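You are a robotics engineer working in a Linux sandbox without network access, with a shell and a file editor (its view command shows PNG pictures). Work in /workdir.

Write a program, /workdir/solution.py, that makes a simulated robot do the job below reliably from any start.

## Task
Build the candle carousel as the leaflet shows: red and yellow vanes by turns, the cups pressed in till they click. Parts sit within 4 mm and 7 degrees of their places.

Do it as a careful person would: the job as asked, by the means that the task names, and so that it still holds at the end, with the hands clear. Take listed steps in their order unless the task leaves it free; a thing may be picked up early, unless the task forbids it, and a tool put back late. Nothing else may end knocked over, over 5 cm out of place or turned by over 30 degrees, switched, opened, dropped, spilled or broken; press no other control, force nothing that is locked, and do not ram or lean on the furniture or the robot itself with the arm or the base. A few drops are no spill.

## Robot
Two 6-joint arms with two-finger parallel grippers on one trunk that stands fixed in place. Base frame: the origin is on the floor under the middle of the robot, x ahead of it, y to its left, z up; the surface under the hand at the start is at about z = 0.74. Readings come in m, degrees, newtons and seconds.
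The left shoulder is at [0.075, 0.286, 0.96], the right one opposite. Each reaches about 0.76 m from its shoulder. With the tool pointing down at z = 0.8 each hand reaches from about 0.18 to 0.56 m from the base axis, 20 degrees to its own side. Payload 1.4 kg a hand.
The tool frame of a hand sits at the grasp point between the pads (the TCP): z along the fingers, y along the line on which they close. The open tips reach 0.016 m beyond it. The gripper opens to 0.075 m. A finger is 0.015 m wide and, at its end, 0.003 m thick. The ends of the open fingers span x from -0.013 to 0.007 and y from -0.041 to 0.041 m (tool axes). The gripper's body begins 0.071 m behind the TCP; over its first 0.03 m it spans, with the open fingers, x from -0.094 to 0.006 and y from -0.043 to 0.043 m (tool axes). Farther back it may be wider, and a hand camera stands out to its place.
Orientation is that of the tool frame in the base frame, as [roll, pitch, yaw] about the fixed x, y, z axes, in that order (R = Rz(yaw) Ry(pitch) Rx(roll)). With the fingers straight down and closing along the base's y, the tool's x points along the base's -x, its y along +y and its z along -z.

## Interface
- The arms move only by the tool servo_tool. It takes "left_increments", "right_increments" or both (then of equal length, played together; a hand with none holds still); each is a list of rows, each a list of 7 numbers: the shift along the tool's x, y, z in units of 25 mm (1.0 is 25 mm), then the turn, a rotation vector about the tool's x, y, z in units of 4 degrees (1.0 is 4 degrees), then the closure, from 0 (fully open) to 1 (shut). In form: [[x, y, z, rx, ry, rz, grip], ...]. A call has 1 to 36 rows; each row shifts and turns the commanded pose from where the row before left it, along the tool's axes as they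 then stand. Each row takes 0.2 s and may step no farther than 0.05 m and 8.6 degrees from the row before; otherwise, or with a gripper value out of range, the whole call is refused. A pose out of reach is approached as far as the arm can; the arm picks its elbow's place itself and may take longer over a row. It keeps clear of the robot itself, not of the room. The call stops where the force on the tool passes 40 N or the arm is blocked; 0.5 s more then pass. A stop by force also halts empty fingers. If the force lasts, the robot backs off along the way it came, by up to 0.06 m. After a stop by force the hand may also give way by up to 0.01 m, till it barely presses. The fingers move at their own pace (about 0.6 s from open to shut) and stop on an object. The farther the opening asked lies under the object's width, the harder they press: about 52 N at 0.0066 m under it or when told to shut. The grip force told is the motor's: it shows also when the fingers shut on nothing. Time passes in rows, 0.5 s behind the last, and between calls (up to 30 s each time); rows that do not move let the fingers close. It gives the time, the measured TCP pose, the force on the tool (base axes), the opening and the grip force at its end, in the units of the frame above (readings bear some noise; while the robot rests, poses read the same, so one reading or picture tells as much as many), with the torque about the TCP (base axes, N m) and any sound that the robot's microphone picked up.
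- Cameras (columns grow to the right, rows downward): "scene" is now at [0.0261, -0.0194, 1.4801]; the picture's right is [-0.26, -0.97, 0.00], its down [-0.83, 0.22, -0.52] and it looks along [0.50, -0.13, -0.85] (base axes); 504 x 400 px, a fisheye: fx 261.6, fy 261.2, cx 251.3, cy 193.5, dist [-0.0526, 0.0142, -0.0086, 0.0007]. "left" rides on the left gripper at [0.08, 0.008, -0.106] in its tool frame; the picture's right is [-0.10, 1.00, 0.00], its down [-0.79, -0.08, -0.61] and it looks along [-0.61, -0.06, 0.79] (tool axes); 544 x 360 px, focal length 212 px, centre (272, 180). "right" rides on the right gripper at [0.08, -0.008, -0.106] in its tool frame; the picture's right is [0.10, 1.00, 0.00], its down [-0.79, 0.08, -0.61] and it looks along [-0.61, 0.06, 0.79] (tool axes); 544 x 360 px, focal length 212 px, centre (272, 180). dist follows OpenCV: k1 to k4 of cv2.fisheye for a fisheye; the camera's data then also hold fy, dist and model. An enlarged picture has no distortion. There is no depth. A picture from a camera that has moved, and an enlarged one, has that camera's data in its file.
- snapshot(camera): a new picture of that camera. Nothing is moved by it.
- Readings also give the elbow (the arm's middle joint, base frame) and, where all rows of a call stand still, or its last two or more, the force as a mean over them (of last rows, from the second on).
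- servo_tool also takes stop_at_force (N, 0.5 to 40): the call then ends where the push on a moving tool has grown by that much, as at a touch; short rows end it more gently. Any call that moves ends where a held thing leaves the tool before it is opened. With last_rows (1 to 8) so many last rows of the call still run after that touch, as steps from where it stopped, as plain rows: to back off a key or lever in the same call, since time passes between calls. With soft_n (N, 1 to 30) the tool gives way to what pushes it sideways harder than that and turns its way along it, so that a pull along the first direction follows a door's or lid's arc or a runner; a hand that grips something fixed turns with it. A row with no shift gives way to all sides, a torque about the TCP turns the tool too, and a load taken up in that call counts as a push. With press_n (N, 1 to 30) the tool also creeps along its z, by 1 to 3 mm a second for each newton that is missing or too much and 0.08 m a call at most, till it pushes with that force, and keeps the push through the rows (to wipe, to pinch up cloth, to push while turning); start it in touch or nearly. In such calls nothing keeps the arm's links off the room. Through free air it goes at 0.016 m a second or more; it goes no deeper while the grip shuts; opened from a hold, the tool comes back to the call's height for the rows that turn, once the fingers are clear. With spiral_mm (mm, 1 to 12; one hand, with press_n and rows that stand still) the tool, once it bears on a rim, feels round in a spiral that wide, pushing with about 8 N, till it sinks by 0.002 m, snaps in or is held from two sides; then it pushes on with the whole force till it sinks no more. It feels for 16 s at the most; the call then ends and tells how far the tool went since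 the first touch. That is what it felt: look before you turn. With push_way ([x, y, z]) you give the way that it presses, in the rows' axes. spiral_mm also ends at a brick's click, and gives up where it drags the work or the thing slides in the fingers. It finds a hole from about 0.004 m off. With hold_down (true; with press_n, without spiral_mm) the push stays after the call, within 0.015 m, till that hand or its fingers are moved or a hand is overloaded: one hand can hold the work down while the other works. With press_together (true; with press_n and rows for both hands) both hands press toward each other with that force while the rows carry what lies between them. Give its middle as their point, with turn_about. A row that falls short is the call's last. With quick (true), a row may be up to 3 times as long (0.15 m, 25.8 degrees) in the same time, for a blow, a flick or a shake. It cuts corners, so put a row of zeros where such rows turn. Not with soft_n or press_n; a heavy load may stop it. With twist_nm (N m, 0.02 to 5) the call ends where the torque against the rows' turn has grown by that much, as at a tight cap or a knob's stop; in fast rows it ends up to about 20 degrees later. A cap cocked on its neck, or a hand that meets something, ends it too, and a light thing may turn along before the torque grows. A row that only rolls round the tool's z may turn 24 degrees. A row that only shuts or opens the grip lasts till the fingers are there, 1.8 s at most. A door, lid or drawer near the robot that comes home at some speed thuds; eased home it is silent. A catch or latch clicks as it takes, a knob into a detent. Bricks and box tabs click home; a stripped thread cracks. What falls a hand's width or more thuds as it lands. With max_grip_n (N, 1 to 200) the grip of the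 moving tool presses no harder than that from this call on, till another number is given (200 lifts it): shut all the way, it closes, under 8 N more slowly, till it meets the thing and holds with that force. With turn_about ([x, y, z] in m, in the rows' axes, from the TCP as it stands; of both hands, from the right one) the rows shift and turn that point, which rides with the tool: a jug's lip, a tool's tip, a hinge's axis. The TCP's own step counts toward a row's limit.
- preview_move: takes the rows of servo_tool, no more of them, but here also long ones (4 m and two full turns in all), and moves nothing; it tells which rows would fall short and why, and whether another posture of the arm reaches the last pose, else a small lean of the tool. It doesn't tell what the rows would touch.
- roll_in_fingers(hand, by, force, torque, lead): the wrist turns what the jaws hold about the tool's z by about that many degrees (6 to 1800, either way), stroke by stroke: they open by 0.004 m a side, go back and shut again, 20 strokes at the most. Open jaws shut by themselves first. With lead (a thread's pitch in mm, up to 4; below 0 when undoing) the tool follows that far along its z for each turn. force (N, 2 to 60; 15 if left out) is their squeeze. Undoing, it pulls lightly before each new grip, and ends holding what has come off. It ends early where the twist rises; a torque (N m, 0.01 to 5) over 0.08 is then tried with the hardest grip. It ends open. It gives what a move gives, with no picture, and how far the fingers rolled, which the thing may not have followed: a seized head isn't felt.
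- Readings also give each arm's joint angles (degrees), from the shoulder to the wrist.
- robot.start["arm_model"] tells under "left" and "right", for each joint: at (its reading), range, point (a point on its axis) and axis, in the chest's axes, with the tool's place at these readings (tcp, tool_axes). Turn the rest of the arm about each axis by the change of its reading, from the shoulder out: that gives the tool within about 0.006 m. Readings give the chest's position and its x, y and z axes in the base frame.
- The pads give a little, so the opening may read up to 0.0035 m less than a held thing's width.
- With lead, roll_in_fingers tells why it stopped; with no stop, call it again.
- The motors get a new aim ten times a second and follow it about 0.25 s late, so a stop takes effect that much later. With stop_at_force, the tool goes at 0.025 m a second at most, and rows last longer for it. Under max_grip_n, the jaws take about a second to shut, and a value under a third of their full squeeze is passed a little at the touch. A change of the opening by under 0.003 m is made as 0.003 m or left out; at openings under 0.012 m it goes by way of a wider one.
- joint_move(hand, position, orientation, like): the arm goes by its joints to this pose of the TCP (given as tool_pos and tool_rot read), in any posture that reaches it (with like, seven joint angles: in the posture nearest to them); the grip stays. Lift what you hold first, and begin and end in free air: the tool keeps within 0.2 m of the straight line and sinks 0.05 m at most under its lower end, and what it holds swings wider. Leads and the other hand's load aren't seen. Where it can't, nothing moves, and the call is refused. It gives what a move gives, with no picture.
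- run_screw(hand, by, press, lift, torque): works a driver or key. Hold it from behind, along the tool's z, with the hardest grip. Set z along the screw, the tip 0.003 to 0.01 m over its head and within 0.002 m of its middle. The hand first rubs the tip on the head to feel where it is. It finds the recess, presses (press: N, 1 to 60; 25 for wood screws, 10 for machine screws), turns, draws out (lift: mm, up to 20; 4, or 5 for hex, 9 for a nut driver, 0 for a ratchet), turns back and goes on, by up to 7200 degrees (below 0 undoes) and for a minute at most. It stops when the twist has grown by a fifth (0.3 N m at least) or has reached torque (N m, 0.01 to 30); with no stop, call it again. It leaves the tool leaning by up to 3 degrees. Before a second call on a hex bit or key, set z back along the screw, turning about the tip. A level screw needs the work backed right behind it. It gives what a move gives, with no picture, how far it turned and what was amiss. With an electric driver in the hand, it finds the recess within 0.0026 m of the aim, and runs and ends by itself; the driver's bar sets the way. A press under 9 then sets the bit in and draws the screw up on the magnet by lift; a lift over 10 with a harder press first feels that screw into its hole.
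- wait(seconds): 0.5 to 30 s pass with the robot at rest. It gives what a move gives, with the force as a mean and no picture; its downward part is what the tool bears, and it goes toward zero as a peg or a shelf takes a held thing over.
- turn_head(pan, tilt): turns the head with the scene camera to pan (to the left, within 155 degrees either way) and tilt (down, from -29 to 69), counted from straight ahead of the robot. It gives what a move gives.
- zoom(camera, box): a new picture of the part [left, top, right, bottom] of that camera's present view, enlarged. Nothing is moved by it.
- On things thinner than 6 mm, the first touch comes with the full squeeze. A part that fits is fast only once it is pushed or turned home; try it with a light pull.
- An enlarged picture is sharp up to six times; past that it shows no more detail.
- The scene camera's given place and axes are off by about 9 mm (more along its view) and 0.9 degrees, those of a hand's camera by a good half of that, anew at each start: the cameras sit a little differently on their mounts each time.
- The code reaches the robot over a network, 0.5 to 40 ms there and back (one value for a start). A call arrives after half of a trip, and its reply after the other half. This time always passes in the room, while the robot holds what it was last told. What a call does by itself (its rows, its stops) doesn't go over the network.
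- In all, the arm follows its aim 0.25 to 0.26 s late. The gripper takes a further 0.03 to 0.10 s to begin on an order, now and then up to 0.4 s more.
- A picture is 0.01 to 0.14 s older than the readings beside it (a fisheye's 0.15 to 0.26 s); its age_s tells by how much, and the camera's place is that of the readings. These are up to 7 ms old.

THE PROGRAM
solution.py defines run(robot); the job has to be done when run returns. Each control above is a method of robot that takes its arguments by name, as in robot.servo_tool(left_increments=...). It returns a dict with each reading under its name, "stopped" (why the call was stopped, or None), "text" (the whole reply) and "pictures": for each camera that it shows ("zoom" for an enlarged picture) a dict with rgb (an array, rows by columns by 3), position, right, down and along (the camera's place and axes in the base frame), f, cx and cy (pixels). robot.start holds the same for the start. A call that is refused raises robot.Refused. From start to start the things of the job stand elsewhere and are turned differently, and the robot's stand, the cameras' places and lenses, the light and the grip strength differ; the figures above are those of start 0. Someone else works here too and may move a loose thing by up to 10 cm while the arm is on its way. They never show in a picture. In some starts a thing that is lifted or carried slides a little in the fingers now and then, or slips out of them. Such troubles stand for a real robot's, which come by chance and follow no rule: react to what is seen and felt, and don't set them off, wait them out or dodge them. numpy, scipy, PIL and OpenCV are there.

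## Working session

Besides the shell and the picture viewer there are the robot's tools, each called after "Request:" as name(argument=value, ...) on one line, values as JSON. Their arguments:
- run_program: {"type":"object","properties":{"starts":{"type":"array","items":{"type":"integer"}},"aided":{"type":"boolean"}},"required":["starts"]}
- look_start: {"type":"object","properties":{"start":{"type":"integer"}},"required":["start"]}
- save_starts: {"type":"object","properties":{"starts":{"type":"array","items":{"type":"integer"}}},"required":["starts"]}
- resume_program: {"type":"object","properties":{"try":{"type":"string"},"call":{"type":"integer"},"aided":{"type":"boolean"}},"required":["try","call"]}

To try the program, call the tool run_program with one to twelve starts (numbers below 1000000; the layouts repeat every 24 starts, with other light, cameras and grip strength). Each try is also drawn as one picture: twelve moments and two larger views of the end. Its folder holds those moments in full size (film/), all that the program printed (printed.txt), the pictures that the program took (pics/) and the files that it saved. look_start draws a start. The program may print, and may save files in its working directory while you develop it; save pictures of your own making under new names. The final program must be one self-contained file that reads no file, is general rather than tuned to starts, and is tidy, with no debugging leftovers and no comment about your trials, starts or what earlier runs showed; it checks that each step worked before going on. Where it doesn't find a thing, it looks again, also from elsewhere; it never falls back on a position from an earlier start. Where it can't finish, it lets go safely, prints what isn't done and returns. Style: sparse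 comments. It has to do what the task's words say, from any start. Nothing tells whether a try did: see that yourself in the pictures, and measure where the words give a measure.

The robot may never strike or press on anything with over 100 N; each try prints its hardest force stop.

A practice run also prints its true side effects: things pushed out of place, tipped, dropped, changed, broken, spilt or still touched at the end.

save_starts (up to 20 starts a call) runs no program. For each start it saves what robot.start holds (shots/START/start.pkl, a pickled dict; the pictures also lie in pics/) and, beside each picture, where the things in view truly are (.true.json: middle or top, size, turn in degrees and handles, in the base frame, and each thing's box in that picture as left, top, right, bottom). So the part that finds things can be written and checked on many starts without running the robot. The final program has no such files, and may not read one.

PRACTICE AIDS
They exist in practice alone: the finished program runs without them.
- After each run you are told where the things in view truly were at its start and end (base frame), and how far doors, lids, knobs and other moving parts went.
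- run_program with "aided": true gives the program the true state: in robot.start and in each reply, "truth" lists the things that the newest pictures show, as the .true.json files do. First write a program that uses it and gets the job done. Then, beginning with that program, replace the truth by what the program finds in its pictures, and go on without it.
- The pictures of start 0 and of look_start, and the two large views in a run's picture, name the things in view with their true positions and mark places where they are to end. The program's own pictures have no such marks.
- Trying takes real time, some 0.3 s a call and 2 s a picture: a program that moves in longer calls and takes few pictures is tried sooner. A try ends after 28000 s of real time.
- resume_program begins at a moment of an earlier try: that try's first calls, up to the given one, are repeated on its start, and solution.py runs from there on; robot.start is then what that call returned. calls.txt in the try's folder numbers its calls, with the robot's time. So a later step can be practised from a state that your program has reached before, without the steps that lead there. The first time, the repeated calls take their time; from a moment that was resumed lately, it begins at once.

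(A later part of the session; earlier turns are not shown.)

```bash
cd /workdir && cat src/d_arm.py src/e_world.py src/f_motion.py
```

```text
# ---------------------------------------------------------------- the arms

def turns(axis, degrees):
    a = np.radians(degrees)
    i, j = (axis + 1) % 3, (axis + 2) % 3
    T = np.tile(np.eye(4), np.shape(a) + (1, 1))
    T[..., i, i] = T[..., j, j] = np.cos(a)
    T[..., j, i], T[..., i, j] = np.sin(a), -np.sin(a)
    return T


class Linkage:
    """The arm as its motors read it. Joints: swivel, shoulder, elbow, wrist pitch, wrist side, roll."""
    AXES = (2, 1, 1, 1, 0, 2)
    SQUARE = np.array([0, 0, 90, 90, 90, 0.0])

    def __init__(self, model, chest):
        used = [i for i, a in enumerate(model["axis"]) if np.any(a)]
        at, limits, point, axis = (np.array(model[k], float)[used] for k in ("at", "range", "point", "axis"))
        moved, points, signs = np.eye(4), [], []
        for i in range(6):
            points.append(apply(moved, point[i]))
            signs.append(np.sign((moved[:3, :3] @ axis[i])[self.AXES[i]]))
            moved = moved @ frame(point[i]) @ turn(axis[i], self.SQUARE[i] - at[i]) @ frame(-point[i])
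        wrist = np.array([points[5][0], points[0][1], points[4][2]])
        points[0][2] = points[1][2]
        self.root = chest @ frame(points[0])
        self.links = [(b - a) * [1, 0, 1] for a, b in zip(points[:4], points[1:4] + [wrist])]
        self.tool = frame((apply(moved, model["tcp"]) - wrist) * [1, 0, 1], np.diag([-1.0, 1, -1]))
        self.limits = np.sort((limits - self.SQUARE[:, None]) * np.array(signs)[:, None], axis=1)

    def chain(self, q, root):
        T, frames = root, []
        for i, axis in enumerate(self.AXES):
            if 0 < i < 5:
                T = T @ frame(self.links[i - 1])
            T = T @ turns(axis, q[..., i])
            frames.append(T)
        return frames

    def pose(self, q):
        return self.chain(q, self.root)[-1] @ self.tool

    def solve(self, W):
        """Joint angles for wrist frames given in the root's axes; NaN beyond reach."""
        swivel = np.degrees(np.arctan2(W[..., 1, 3], W[..., 0, 3]))
        W = turns(2, -swivel) @ W
        side = -np.arcsin(np.clip(W[..., 1, 2], -1, 1))
        pitch = np.arctan2(W[..., 0, 2], W[..., 2, 2])
        roll = np.arctan2(W[..., 1, 0], W[..., 1, 1])
        shoulder, upper, fore, drop = (v[2] + 1j * v[0] for v in self.links)
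        aim = W[..., 2, 3] + 1j * W[..., 0, 3] - drop * np.exp(1j * pitch) - shoulder
        cos = (np.abs(aim) ** 2 - abs(upper) ** 2 - abs(fore) ** 2) / (2 * abs(upper) * abs(fore))
        elbow = np.where(np.abs(cos) < 1, np.arccos(np.clip(cos, -1, 1)), np.nan) - np.angle(fore / upper)
        lift = np.angle(aim) - np.angle(upper + fore * np.exp(1j * elbow))
        bend = wrap(np.degrees(pitch - lift - elbow) + 90) - 90
        return np.stack([swivel, np.degrees(lift), np.degrees(elbow), bend, np.degrees(side), np.degrees(roll)], -1)

    def angles(self, T):
        return self.solve(inv(self.root) @ T @ inv(self.tool))


class ArmModel(Linkage):
    """Where the tool truly is: joint offsets, root and tool offsets and sag, learnt from pictures."""

    def __init__(self, model, chest):
        super().__init__(model, chest)
        self.forget()

    def forget(self):
        self.errors = np.concatenate([np.zeros(18), [0.15, 0.08, 0.15]])
        self.doubt = np.diag(np.concatenate([[1, 1.2, 1, 2, 2, 2.5], [22, 18, 6, 0.5, 0.5, 0.8],
                                             [2, 2, 2, 0.4, 0.4, 0.4], [0.2, 0.2, 0.2]]) ** 2)

    def offsets(self, errors):
        scale = np.array([MM] * 3 + [np.pi / 180] * 3)
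        return nudge(self.root, errors[6:12] * scale), self.tool @ nudge(np.eye(4), errors[12:18] * scale)

    def slack(self, q, errors):
        upper, fore, hand = np.moveaxis(np.radians(np.cumsum(q[..., 1:4], -1)), -1, 0)
        load = np.stack([1.2 * np.sin(upper) + 0.9 * np.cos(fore), 0.9 * np.cos(fore), -1.5 * np.sin(hand)], -1)
        out = np.zeros(np.shape(q)) + errors[:6]
        out[..., 1:4] += load * errors[18:]
        return out

    def frames(self, q, errors=None):
        errors = self.errors if errors is None else errors
        root, tool = self.offsets(errors)
        frames = self.chain(q + self.slack(q, errors), root)
        return frames + [frames[-1] @ tool]

    def true_pose(self, q):
        return self.frames(q)[-1]

    def joints_for(self, T):
        root, tool = self.offsets(self.errors)
        q = self.solve(inv(root) @ T @ inv(tool))
        return q - self.slack(q, self.errors)

    def room(self, q):
        """Degrees left before the nearest joint limit; -inf beyond reach."""
        return np.nan_to_num(np.minimum(q - self.limits[:, 0], self.limits[:, 1] - q).min(-1), nan=-np.inf)

    def jacobian(self, q, point):
        frames = self.frames(q)
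        axes = np.array([T[:3, a] for T, a in zip(frames, self.AXES)])
        return np.hstack([cross(axes, point - np.array([T[:3, 3] for T in frames[:6]])), axes]).T

    def linearised(self, q, mount):
        seen = self.true_pose(q) @ mount
        H = np.array([gap(self.frames(q, self.errors + 0.01 * e)[-1] @ mount, seen) for e in np.eye(21)]).T / 0.01
        J = self.jacobian(q, seen[:3, 3]) * np.radians([0.14, 0.04, 0.04, 0.05, 0.06, 0.06])
        return seen, H, J @ J.T + np.linalg.inv(spread(0.4, 0.06))

    def expect(self, q, mount):
        seen, H, play = self.linearised(q, mount)
        return Guess(seen, np.linalg.inv(H @ self.doubt @ H.T + play))

    def learn(self, q, mount, camera):
        """Takes in a camera pose that was fitted starting from `expect`."""
        seen, H, play = self.linearised(q, mount)
        gain = self.doubt @ H.T @ np.linalg.inv(H @ self.doubt @ H.T + play)
        self.errors = self.errors + gain @ gap(camera.pose, seen)
        self.doubt = self.doubt - gain @ (H @ self.doubt @ H.T + play - camera.covariance) @ gain.T


def tool_reading(reply, hand):
    return frame(reply[hand + "_tool_pos"], Rotation.from_euler("xyz", reply[hand + "_tool_rot"], degrees=True).as_matrix())


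# ---------------------------------------------------------------- keeping clear

def ball_row(a, b, radius, count):
    return [(*p, radius) for p in np.linspace(a, b, count)]


def finger_balls():
    z, front, back, thick = np.array(FINGER_ROOT + FINGER).T
    balls = []
    for at, count in ((15, 4), (10, 4), (4, 5), (-3, 5), (-11, 6), (-20, 5), (-30, 4), (-42, 4), (-58, 4)):
        r = np.interp(at, z, thick) / 2
        balls += ball_row((np.interp(at, z, front) - r, r, at), (np.interp(at, z, back) + r, r, at), r, count)
    return np.array(balls) * MM


FINGER_BALLS = finger_balls()
PALM_BALLS = MM * np.array(
    [(x, y, -80, 15) for x in (-6, -31, -56, -81) for y in (-32, -11, 11, 32)] + [(-80, 0, -102, 18)]
    + ball_row((-44, 0, -105), (-44, 0, -140), 32, 2) + ball_row((-5, 0, -120), (68, 0, -119), 8, 7))
LINK_BALLS = {1: MM * np.array(ball_row((0, 0, 90), (0, 0, 264), 48, 4)),
              2: MM * np.array(ball_row((55, 0, 55), (245, 0, 60), 42, 5)),
              3: MM * np.array(ball_row((10, 0, -35), (5, 0, -70), 40, 2)),
              4: MM * np.array(ball_row((0, 0, 0), (60, 0, 0), 38, 3))}
FAR = 0.04


def hand_balls(opening, hand):
    lens = MM * np.array([90, 8 if hand == "left" else -8, -118, 17])
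    balls = np.vstack([FINGER_BALLS, FINGER_BALLS * [1, -1, 1, 1], PALM_BALLS, lens])
    moving = np.repeat([0.5, -0.5, 0], [len(FINGER_BALLS), len(FINGER_BALLS), len(PALM_BALLS) + 1])
    return balls[:, :3] + np.multiply.outer(np.multiply.outer(opening, moving), [0, 1, 0]), balls[:, 3]


def carry(T, P):
    """Points P in each of the frames T."""
    return P @ np.swapaxes(T[..., :3, :3], -1, -2) + T[..., None, :3, 3]


def clearance(centres, radii, things):
    """For each set of balls, the least distance to the table and the things, up to FAR."""
    least = np.minimum((centres[..., 2] - radii).min(-1) - TABLE_Z, FAR)
    lo, hi = centres.min((0, 1)) - radii.max() - FAR, centres.max((0, 1)) + radii.max() + FAR
    for thing in things:
        a, b = thing.bounds()
        if (a < hi).all() and (b > lo).all():
            reach = radii + FAR
            near = np.ones(centres.shape[:2], bool)
            for k in range(3):
                near &= (centres[..., k] > a[k] - reach) & (centres[..., k] < b[k] + reach)
            i, j = np.nonzero(near)
            np.minimum.at(least, i, thing.shape.distance(apply(inv(thing.pose), centres[i, j])) - radii[j] - thing.margin)
    return least


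def body_distance(P):
    """How far the points are from the robot's plate, the arms' columns and the head's pole."""
    x, y, z = P[..., 0], np.abs(P[..., 1]), P[..., 2]
    plate = np.hypot(np.maximum(x - 0.168, 0), np.maximum(z - 0.865, 0))
    column = np.hypot(x - 0.03, y - 0.3) - np.where(z < 1.04, 0.092, 0.06)
    return np.minimum(np.minimum(plate, column), np.hypot(x, y) - 0.07)


class Balls:
    def __init__(self, centres, radii):
        self.centres, self.radii = centres, radii

    def blocks(self, eye, P, *_):
        length = np.linalg.norm(P - eye, axis=1, keepdims=True)
        to = self.centres - eye
        along = (P - eye) / length @ to.T
        return (((to ** 2).sum(1) - along ** 2 < self.radii ** 2) & (along > 0.08) & (along < length)).any(1)


class Thing:
    """`state` is "loose", "held", "set" (in its place) or "scenery"; `margin` is kept clear besides."""

    def __init__(self, name, shape, pose, state="loose", margin=0.0):
        self.name, self.shape, self.pose, self.state, self.margin = name, shape, pose, state, margin
        self.kind, self.holder = KINDS.get(name), None
        self.parent = self.socket = self.seat = None

    def middle(self):
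        return apply(self.pose, self.shape.centre)

    def bounds(self):
        half = np.abs(self.pose[:3, :3]) @ self.shape.half + self.margin
        return self.middle() - half, self.middle() + half


def route(start, goal, nodes, clear_between, lengths):
    """The shortest way over some of the nodes; steps are tried only when they lie on it."""
    nodes = np.vstack([start, goal, nodes])
    cost = lengths(nodes[:, None] - nodes) + 0.03
    tried = set()
    for _ in range(400):
        before = dijkstra(cost, indices=1, return_predecessors=True)[1]
        way = [0]
        while way[-1] > 1 or len(way) == 1:
            way.append(before[way[-1]])
        if way[-1] != 1:
            return None
        for a, b in zip(way, way[1:]):
            if (a, b) not in tried:
                if not clear_between(nodes[a], nodes[b]):
                    cost[a, b] = cost[b, a] = 0
                    break
                tried.add((a, b))
        else:
            return nodes[way]
    return None


# ---------------------------------------------------------------- moving an arm

class Trouble(Exception):
    """A step didn't work; the message says which."""


def between(A, B, t):
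    return nudge(A, gap(B, A) * t)


def leaning(yaw, lean, roll=0.0):
    """The tool pointing down, leant toward `yaw` with its camera beneath, then rolled about the fingers."""
    return turn("z", yaw) @ turn("y", -lean) @ frame(R=np.diag([-1.0, 1, -1])) @ turn("z", roll)


class Arm:
    SWEEP = np.radians([0.55, 0.55, 0.45, 0.28, 0.2, 0.13])
    SWIVEL_PLAY = 0.14

    def __init__(self, cell, hand):
        self.cell, self.hand, self.side = cell, hand, 1 if hand == "left" else -1
        start = cell.reply
        self.model = ArmModel(start["arm_model"][hand], frame(start["chest position"], np.array(start["chest axes"]).T))
        self.model.limits[0] = sorted(self.side * np.array([-80, 100]))
        self.model.limits[2, 0] = -68
        self.aim = self.reading = tool_reading(start, hand)
        self.q = self.model.angles(self.reading)
        self.opening = self.asked = FULL_OPENING
        self.view = start["pictures"][hand]
        self.mount = self.told_mount = inv(self.reading) @ camera_pose(self.view)
        self.gains = np.ones(3)
        self.load = self.hold = None
        self.random = np.random.default_rng(0)

    def read(self, reply):
        self.reading = tool_reading(reply, self.hand)
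        self.opening, self.squeeze = reply[self.hand + "_opening"], reply[self.hand + "_grip_force"]
        self.force = np.array(reply[self.hand + "_contact_force"])
        q = self.model.angles(self.reading)
        if np.isfinite(q).all():
            q[0] = np.clip(self.q[0], q[0] - self.SWIVEL_PLAY, q[0] + self.SWIVEL_PLAY)
            self.q = q
        if self.load:
            self.load.pose = self.pose() @ self.hold

    def pose(self):
        return self.model.true_pose(self.q)

    def camera(self):
        return self.pose() @ self.mount

    def balls(self, q, opening, load=None):
        """Centres and radii of the balls that fill the arm, and those of a load given as (shape, hold)."""
        frames = self.model.frames(q)
        sets = [(frames[i], b[:, :3], b[:, 3]) for i, b in LINK_BALLS.items()] + [(frames[-1], *hand_balls(opening, self.hand))]
        if load:
            skin = apply(load[1], load[0].skin(max(0.006, load[0].radius / 8)))
            sets.append((frames[-1], skin, np.zeros(len(skin))))
        return np.concatenate([carry(T, P) for T, P, _ in sets], -2), np.concatenate([r for _, _, r in sets])

    def carried(self):
        return (self.load.shape, self.hold) if self.load else None

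    def clearance(self, q, opening, load=None, skip=(), mate=True):
        centres, radii = self.balls(np.atleast_2d(q), opening, load)
        things = [t for t in self.cell.things if t is not self.load and t not in skip]
        least = clearance(centres, radii, things)
        own = len(LINK_BALLS[1]) + 3
        body = (body_distance(centres[:, own:] - self.model.errors[6:9] * MM) - radii[own:]).min(1)
        least = np.minimum(least, np.where(body < 0, body, FAR))
        if mate:
            other = self.cell.other(self)
            least = np.minimum(least, ball_gaps(centres, radii, *other.balls(other.q, other.opening)) - 0.01)
        return least

    def sweep(self, step):
        return np.linalg.norm(step * self.SWEEP, axis=-1)

    def rows(self, poses):
        rows = []
        for T in poses:
            step = inv(self.aim) @ T
            rows.append([*(step[:3, 3] / 0.025), *(np.degrees(log_rot(step[:3, :3])) / 4), 1 - self.asked / FULL_OPENING])
            self.aim = T
        return np.array(rows).tolist()

    def play(self, poses, **options):
        """Sends poses as the motors read them; tells why the arm stopped short, if it did."""
        for i in range(0, len(poses), 36):
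            reply = self.cell.call("servo_tool", **{self.hand + "_increments": self.rows(poses[i:i + 36])}, **options)
            if reply["stopped"] or "out of reach" in reply["text"]:
                self.aim = self.reading
                return reply["stopped"] or "out of reach"
        return None

    def plan(self, goal, margin, skip=()):
        opening, load = max(self.opening, self.asked * (not self.load)), self.carried()

        def room(q):
            return self.clearance(q, opening, load, skip)

        ends = np.array([self.q, goal])
        at_ends = room(ends)

        def clear_between(a, b):
            q = np.linspace(a, b, int(self.sweep(b - a) / 0.012) + 2)
            need = (at_ends - 0.002 + 0.12 * self.sweep(q[:, None] - ends)).min(1)
            return bool((room(q) >= np.minimum(need, margin)).all())

        if clear_between(*ends):
            return ends
        for count in (30, 120):
            t = np.clip(self.random.uniform(-0.4, 1.4, (8 * count, 1)), 0, 1)
            nodes = ends[0] * (1 - t) + ends[1] * t
            nodes += (self.random.normal(size=nodes.shape) * [14, 16, 16, 22, 20, 20] + [0, -14, 0, 0, 0, 0]) \
                * self.random.uniform(0.2, 1.6, t.shape)
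            nodes = nodes[self.model.room(nodes) > 4][:3 * count]
            way = route(*ends, nodes[room(nodes) > margin + 0.005][:count], clear_between, self.sweep)
            if way is not None:
                return way
        return None

    def travel(self, goal, margin=0.022, skip=()):
        """Goes to the joint angles along a way that is clear."""
        way = self.plan(goal, margin, skip)
        if way is None:
            way = self.plan(goal, margin / 2, skip)
        if way is None:
            raise Trouble(f"no clear way for the {self.hand} arm")
        poses = []
        for a, b in zip(way, way[1:]):
            dense = np.linspace(a, b, 200)
            T = self.model.pose(dense)
            shifts = np.linalg.norm(np.diff(T[:, :3, 3], axis=0), axis=1)
            turned = np.linalg.norm(np.diff(T[:, :3, :3], axis=0), axis=(1, 2)) / np.sqrt(2)
            done = np.concatenate([[0], np.cumsum(np.maximum(shifts / 0.042, np.degrees(turned) / 7.6))])
            marks = np.linspace(0, done[-1], int(done[-1]) + 2)[1:]
            poses += list(self.model.pose(a + np.interp(marks, done, np.linspace(0, 1, 200))[:, None] * (b - a)))
            poses.append(poses[-1])
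        lead = gap(poses[0], self.aim)
        if np.linalg.norm(lead[:3]) > 0.048 or np.linalg.norm(lead[3:]) > np.radians(8.4):
            poses = self.line(poses[0], 0.03) + poses[1:]
        why = self.play(poses[:-1])
        if why:
            raise Trouble(f"the {self.hand} arm was stopped on its way ({why})")

    def line(self, T, pace):
        step = gap(T, self.aim)
        n = int(max(np.linalg.norm(step[:3]) / pace, np.linalg.norm(step[3:]) / min(4 * pace, 0.13))) + 1
        return [nudge(self.aim, step * (i + 1) / n) for i in range(n)]

    def toward(self, T, pace=0.012, share=1.0, **options):
        """One straight move by what is left to the true pose T."""
        left = share * gap(T, self.pose())
        R = self.reading[:3, :3] @ self.pose()[:3, :3].T
        return self.play(self.line(nudge(self.aim, np.concatenate([R @ left[:3], R @ left[3:]])), pace), **options)

    def reach(self, T, tolerance=(1, 1, 1), axes=np.eye(3), tries=8, point=(0, 0, 0)):
        """Closes in on the true pose T till a point of the tool is within so many mm along the axes."""
        for i in range(tries + 1):
            now = self.pose()
            off = np.abs((apply(T, point) - apply(now, point)) @ axes) / MM
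            if (off < tolerance).all() and np.linalg.norm(gap(T, now)[3:]) < np.radians(0.9):
                return True
            if i < tries:
                self.step(T, 0.8 if i else 1.0)
        return False

    def step(self, T, share=1.0):
        why = self.toward(T, share=share)
        if why:
            raise Trouble(f"the {self.hand} hand was stopped ({why})")

    def glide(self, T, stride=0.02):
        """Goes straight to the true pose T, setting itself right after each stride."""
        start = self.pose()
        n = int(np.linalg.norm(T[:3, 3] - start[:3, 3]) / stride) + 1
        for i in range(n):
            self.step(between(start, T, (i + 1) / n))

    def picture(self, points):
        """An enlarged picture from the hand that holds these points."""
        P, view = apply(inv(self.camera()), points), self.view
        pixels = P[:, :2] / np.maximum(P[:, 2:], 0.02) * view["f"] + [view["cx"], view["cy"]]
        return Picture(self.cell.enlarge(self.hand, view, pixels), self.gains, self.reading @ self.told_mount)

    def screens(self):
        """What this arm hides from a camera."""
        centres, radii = self.balls(self.q, self.opening)
        big = radii > 0.0075
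        return [Thing("fingers", fingers(self.opening, True), self.pose()),
                Thing("arm", Balls(centres[big], radii[big]), np.eye(4))]

    def set_opening(self, opening, **options):
        self.asked = float(np.clip(opening, 0, FULL_OPENING))
        self.play([self.aim], **options)


def ball_gaps(centres, radii, others, other_radii):
    near = np.linalg.norm(others - np.clip(others, centres.min((0, 1)), centres.max((0, 1))), axis=1) < other_radii + 0.1
    least = np.full(len(centres), FAR + 0.01)
    if near.any():
        others, other_radii = others[near], other_radii[near]
        i, j = np.nonzero(((centres > others.min(0) - 0.15) & (centres < others.max(0) + 0.15)).all(-1))
        if len(i):
            np.minimum.at(least, i, (cdist(centres[i, j], others) - other_radii).min(1) - radii[j])
    return least
```

```bash
cd /workdir && cat src/g_cell.py src/h_find.py
```

```text
# ---------------------------------------------------------------- the robot and its head

def box_around(centre, half):
    return np.asarray(centre) + np.array(list(itertools.product((-1, 1), repeat=3))) * half


class Head:
    def __init__(self, cell):
        self.cell, self.gains = cell, np.ones(3)
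        cell.call("turn_head", pan=0, tilt=56)
        self.view = cell.robot.snapshot(camera="scene")["pictures"]["scene"]
        self.pose = camera_pose(self.view)

    def camera(self):
        return self.pose

    def picture(self, points):
        """An enlarged picture from the head that holds these points."""
        P, view = apply(inv(self.pose), points), self.view
        off = np.hypot(P[:, 0], P[:, 1]) + 1e-9
        theta = np.arctan2(off, P[:, 2])
        bent = theta * (1 + sum(k * theta ** (2 * i + 2) for i, k in enumerate(view["dist"])))
        pixels = P[:, :2] * (bent / off)[:, None] * [view["f"], view["fy"]] + [view["cx"], view["cy"]]
        return Picture(self.cell.enlarge("scene", view, pixels), self.gains, camera_pose(view))


class Cell:
    def __init__(self, robot):
        self.robot, self.reply, self.things = robot, robot.start, []
        self.arms = [Arm(self, hand) for hand in HANDS]
        self.head = self.base = None

    def call(self, control, **arguments):
        self.reply = getattr(self.robot, control)(**arguments)
        for arm in self.arms:
            arm.read(self.reply)
        return self.reply

    def enlarge(self, camera, view, pixels):
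        size = np.array(view["rgb"].shape[1::-1], float)
        lo, hi = np.clip(pixels.min(0), 0, size), np.clip(pixels.max(0), 0, size)
        shape = np.ones(2) if camera == "scene" else size / size[0]
        half = shape * min(max(((hi - lo) / shape).max(), size[0] / 6), (size / shape).min()) / 2
        middle = np.clip((lo + hi) / 2, half, size - half)
        box = np.clip([middle - half, middle + half], 0, size).ravel().tolist()
        return self.robot.zoom(camera=camera, box=box)["pictures"]["zoom"]

    def other(self, arm):
        return self.arms[arm is self.arms[0]]

    def named(self, name, state=None):
        return [t for t in self.things if t.name.endswith(name) and state in (None, t.state)]

    def children(self, parent):
        return [t for t in self.things if t.parent is parent]

    def settle(self, moved):
        """Brings holds, seats and all that rides on these things in line with their new poses."""
        for thing in moved:
            for arm in self.arms:
                if arm.load is thing:
                    arm.hold = inv(arm.pose()) @ thing.pose
            if thing.parent:
                thing.seat = inv(thing.parent.pose) @ thing.pose
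            for child in self.children(thing):
                if child not in moved:
                    child.pose = thing.pose @ child.seat
                    self.settle([child])

    def park(self, arm):
        q = np.array([62.0 * arm.side, -12, 0, -20, 0, 0])
        if arm.sweep(q - arm.q) > 0.03:
            arm.travel(q)

    def screens(self, eye, point, radius, but=()):
        """The things and arms that may hide something within `radius` of the point."""
        ray, reach = unit(point - eye), np.linalg.norm(point - eye)
        found = []
        for t in self.things + [s for arm in self.arms for s in arm.screens()]:
            if t.name == "arm":
                found.append(t)
            elif t not in but and t.name != "leaflet":
                to = t.middle() - eye
                if np.linalg.norm(to - ray * np.clip(to @ ray, 0, reach)) < radius + t.shape.radius:
                    found.append(t)
        return found


# ---------------------------------------------------------------- finding things

class Plan:
    """Pictures from one place, laid onto the level of the boards' tops."""
    CELL, LEVEL, CORNER = 0.002, TABLE_Z + 0.02, np.array([0.18, -0.66])

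    def __init__(self, pictures, camera):
        x, y = np.meshgrid(np.arange(360), np.arange(660), indexing="ij")
        self.points = np.dstack([np.dstack([x, y]) * self.CELL + self.CORNER, np.full(x.shape, self.LEVEL)])
        self.rgb, best = np.zeros(x.shape + (3,), np.float32), np.zeros(x.shape)
        for picture in pictures:
            P = apply(inv(camera @ picture.turned), self.points)
            u = picture.project(P)
            inside = np.minimum(u, picture.size - 1 - u).min(-1) * (P[..., 2] > 0)
            self.rgb[inside > best] = picture.sample(u)[inside > best]
            best = np.maximum(best, inside)
        self.seen, self.eye = best > 0, camera[:3, 3]

    def mask(self, paint):
        mask = (tint(paint, self.rgb) > 0.5) & self.seen
        return mask & (self.rgb.mean(-1) > 125) if paint in ("wax", "paper") else mask

    def cover(self, thing, pad=0.006):
        """Where the thing shows in the plan."""
        mask = np.zeros(self.seen.shape, np.uint8)
        for solid in thing.shape.solids:
            P = apply(thing.pose, solid.vertices)
            P = P[P[:, 2] < self.eye[2] - 0.02]
            if len(P):
                P = self.eye + (P - self.eye) * (self.LEVEL - self.eye[2]) / (P[:, 2:] - self.eye[2])
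                cv2.fillConvexPoly(mask, cv2.convexHull(np.int32((P[:, :2] - self.CORNER) / self.CELL)[:, ::-1].copy()), 1)
        return cv2.dilate(mask, np.ones((2 * int(pad / self.CELL) + 1,) * 2, np.uint8)) > 0

    def match(self, mask, outline, yaws):
        """The pose on the table at which an outline best fits the mask."""
        small = cv2.resize(np.float32(mask), None, fx=0.5, fy=0.5, interpolation=cv2.INTER_AREA)
        half, best = int(np.linalg.norm(outline, axis=1).max() / self.CELL / 2) + 5, (-np.inf,)
        for yaw in yaws:
            inside = np.zeros((2 * half + 1,) * 2, np.uint8)
            corners = outline @ turn("z", yaw)[:2, :2].T / self.CELL / 2 + half
            cv2.fillConvexPoly(inside, np.int32(np.round(corners))[:, ::-1].copy(), 1)
            band = cv2.dilate(inside, np.ones((7, 7), np.uint8)) - inside
            fit = cv2.filter2D(small, -1, np.float32(inside / inside.sum() - 0.6 * band / band.sum()))
            i, j = np.unravel_index(fit.argmax(), fit.shape)
            best = max(best, (fit[i, j], i, j, yaw))
        return frame([*self.points[2 * best[1], 2 * best[2], :2], TABLE_Z]) @ turn("z", best[3])

    def patches(self, mask, area):
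        """Middle and long direction of each patch of at least that many mm2, the largest first."""
        mask = cv2.morphologyEx(np.uint8(mask), cv2.MORPH_OPEN, np.ones((2, 2), np.uint8))
        mask = cv2.morphologyEx(mask, cv2.MORPH_CLOSE, np.ones((5, 5), np.uint8))
        count, labels, stats, _ = cv2.connectedComponentsWithStats(mask)
        found = []
        for i in 1 + np.argsort(-stats[1:, 4]):
            if stats[i, 4] * (self.CELL / MM) ** 2 >= area:
                P = self.points[labels == i]
                found.append((P.mean(0), heading(np.linalg.eigh(np.cov(P[:, :2].T))[1][:, 1])))
        return found


def on_ray(eye, point, z):
    return eye + (point - eye) * (z - eye[2]) / (point[2] - eye[2])


def level_prior(mm, yaw, tilt=0.01, height=0.05):
    return spread([mm, mm, height], [tilt, tilt, yaw])


def best_fit(picture, camera, shape, starts, screens=(), reach=0.008):
    """The best of the sights that begin at these guesses."""
    sights = [Sight(picture, camera, shape, guess, screens, 110) for guess in starts]
    scale = picture.f / np.linalg.norm(apply(starts[0].pose, shape.centre) - camera.pose[:3, 3])
    for s in sights:
        snap_to(s, int(np.clip(reach * scale, 4, 80)), s.body, level=s.body.known[2, 2] > 0.1 / MM ** 2)
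        adjust([s], (int(np.clip(0.004 * scale, 5, 14)),))
    sights = sorted(sights, key=lambda s: -s.gain)[:4]
    for s in sights:
        s.count = 220
        adjust([s], (int(np.clip(0.003 * scale, 5, 10)), 5, 4))
    return max(sights, key=lambda s: s.gain)


def find_scenery(cell, pictures):
    """Sets the colours right and finds the base, the boards and the leaflet; they also show how the head sits."""
    head = cell.head

    def balance(gains):
        head.gains = head.gains * gains
        for p in pictures:
            p.rgb *= np.float32(gains)
        return Plan(pictures, head.pose)

    plan = Plan(pictures, head.pose)
    plan = balance(TABLE_RGB / np.median(plan.rgb[50:300, 60:600].reshape(-1, 3), 0))
    pose = plan.match(plan.mask("wood"), circle(0, 0, 0.122), [0])
    plan = balance(WOOD_RGB / np.median(plan.rgb[np.linalg.norm(plan.points - pose[:3, 3], axis=2) < 0.1], 0))
    wood, camera = plan.mask("wood"), Guess(head.pose, spread([6, 6, 9], 0.7))
    sights, found = [], []
    for shape, holes in [(BASE, None)] + BOARDS:
        if holes:
            pose = plan.match(wood, shape.solids[0].polygon, range(-90, 90, 3))
        starts = [Guess(pose @ turn("z", yaw), level_prior(10, 12, 0.7, 5)) for yaw in ((0, 180) if holes else range(0, 120, 15))]
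        picture = min(pictures, key=lambda p: np.linalg.norm(p.project(apply(inv(head.pose @ p.turned), pose[:3, 3])) - p.size / 2))
        rough = best_fit(picture, Guess(head.pose), shape, starts)
        if rough.score > 0.45:
            pose = frame([*rough.body.pose[:2, 3], TABLE_Z]) @ turn("z", heading(rough.body.pose[:, 0]))
            sights.append(Sight(picture, camera, shape, Guess(pose, level_prior(10, 3)), count=400))
            found.append(Thing("board" if holes else "base", shape, pose, "scenery"))
            found[-1].holes = holes
            wood &= ~plan.cover(found[-1])
        elif not holes:
            raise Trouble("the base isn't in view")
    adjust(sights, (6, 4, 4))
    head.pose, cell.base = camera.pose, found[0]
    for thing, sight in zip(found, sights):
        thing.pose = sight.body.pose
    cell.things += found + find_leaflet(Plan(pictures, head.pose))


def find_leaflet(plan):
    paper = plan.mask("paper") & (plan.points[..., 0] > 0.55) & (np.abs(plan.points[..., 1]) < 0.6)
    count, labels, stats, _ = cv2.connectedComponentsWithStats(np.uint8(paper))
    if count < 2 or stats[1:, 4].max() < 2000:
        return []
    paper = cv2.morphologyEx(np.uint8(labels == 1 + stats[1:, 4].argmax()), cv2.MORPH_CLOSE, np.ones((9, 9), np.uint8))
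    columns = np.nonzero(paper.any(0))[0]
    front = np.array([on_ray(plan.eye, p, TABLE_Z) for p in plan.points[paper.argmax(0)[columns], columns]])
    lines = [(p, unit(q - p)) for p, q in itertools.combinations(front[::8], 2)]
    on = max((np.abs(cross(front - p, way)[:, 2]) < 0.004 for p, way in lines), key=np.sum)
    a, b = front[on][[0, -1]]
    return [Thing("leaflet", LEAFLET, frame((a + b) / 2) @ turn("z", heading(b - a) - 90), "scenery", 0.002)]


def ground(cell, P):
    """How far these points are from the table and what lies flat on it."""
    supports = [t for t in cell.things if t.name in ("base", "board") or t.name == "turntable" and t.state == "set"]
    return np.min([P[..., 2] - TABLE_Z] + [t.shape.distance(apply(inv(t.pose), P)) for t in supports], 0)


def lay(cell, shape, pose, eye):
    """The pose moved along the line of sight until the shape rests on something."""
    skin = apply(pose, shape.skin(0.004))
    ray = unit(skin.mean(0) - eye)
    t = (TABLE_Z + 0.045 - skin[:, 2].min()) / ray[2]
    for _ in range(8):
        t += ground(cell, skin + t * ray).min()
    return shift(*(t * ray)) @ pose


def guesses(cell, kind, eye, spot, direction):
    """The ways in which a thing of that kind could lie, with its patch of colour at the spot."""
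    found = []
    for holder in cell.named("board"):
        for hole in holder.holes.get(kind.family, ()):
            seen = on_ray(eye, apply(holder.pose @ hole, kind.spot), spot[2])
            if np.linalg.norm(seen - spot) < 0.025:
                found.append(Guess(holder.pose @ hole, spread(1.5, 2.5)))
                found[-1].holder = holder
    for tilt in kind.rests:
        upright = tilt in (0, 180) and kind.family != "vane"
        if kind.family == "vane":
            yaws = (direction, direction + 180)
        elif upright:
            yaws = np.arange(0, kind.period or 1, 15)
        else:
            yaws = (direction + 90, direction - 90) if kind.family == "candle" else range(0, 360, 40)
        for yaw in yaws:
            pose = frame(spot) @ turn("z", yaw) @ turn("x", tilt) @ frame(-kind.spot)
            found.append(Guess(lay(cell, kind.shape, pose, eye), level_prior(20, 15, 0.5, 2) if upright else spread([25, 25, 8], 18)))
    return found


def outline_points(centre, radius):
    return box_around(centre, 0.75 * radius + 0.012)


def identify(cell, viewer, kind, spot, direction, pictures):
    """The thing of that kind that best explains the picture at the spot, and how well."""
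    camera = Guess(viewer.camera())
    eye = camera.pose[:3, 3]
    starts = guesses(cell, kind, eye, spot, direction)
    region = outline_points(np.mean([apply(g.pose, kind.shape.centre) for g in starts[:2]], 0), kind.shape.radius)
    picture = next((p for p in pictures if p.holds(p.project(apply(inv(camera.pose @ p.turned), region))).all()), None)
    if picture is None:
        picture = viewer.picture(region)
        pictures.append(picture)
    sight = best_fit(picture, camera, kind.shape, starts, cell.screens(eye, spot, kind.shape.radius + 0.02))
    thing = Thing(kind.name, kind.shape, sight.body.pose)
    thing.holder = getattr(sight.body, "holder", None)
    if not thing.holder:
        thing.pose = lay(cell, kind.shape, thing.pose, eye)
    thing.sight = sight
    return thing, sight.score


def search(cell, viewer, plan):
    """Looks for the parts whose places aren't known."""
    pictures = []
    table = (np.abs(plan.points[..., 1]) < 0.63) & (plan.points[..., 0] < 0.86)
    for name in ("turntable", "red vane", "pumpkin", "yellow vane", "candle", "cup", "hub"):
        kind = KINDS[name]
        missing = kind.count - len(cell.named(name))
        if not missing:
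            continue
        mask = plan.mask(kind.paint) & table
        for thing in cell.things:
            if thing.name == "leaflet" or thing.kind and thing.kind.paint in RIVALS[kind.paint] or name == "hub":
                mask &= ~plan.cover(thing, 0.0 if thing.name == "leaflet" else 0.004)
        found = []
        for spot, direction in plan.patches(mask, kind.area)[:missing + 4]:
            if sum(score > 0.62 for _, score in found) < missing:
                found.append(identify(cell, viewer, kind, spot, direction, pictures))
        for thing, score in sorted(found, key=lambda f: -f[1]):
            apart = all(np.linalg.norm(t.middle() - thing.middle()) > 0.018 for t in cell.named(name))
            if score > 0.45 and apart and len(cell.named(name)) < kind.count:
                cell.things.append(thing)


RIVALS = {"green": (), "red": ("red",), "orange": ("orange",), "yellow": ("yellow",), "wax": ("wax",), "wood": (),
          "brass": ("brass", "yellow", "orange", "green")}


def survey(cell):
    for arm in cell.arms:
        cell.park(arm)
    cell.head = head = cell.head or Head(cell)
    tiles = [head.picture(box_around([0.52, y, 0.76], [0.29, 0.24, 0])) for y in (0.4, 0, -0.4)]
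    if not cell.base:
        find_scenery(cell, tiles)
    search(cell, head, Plan(tiles, head.pose))
```

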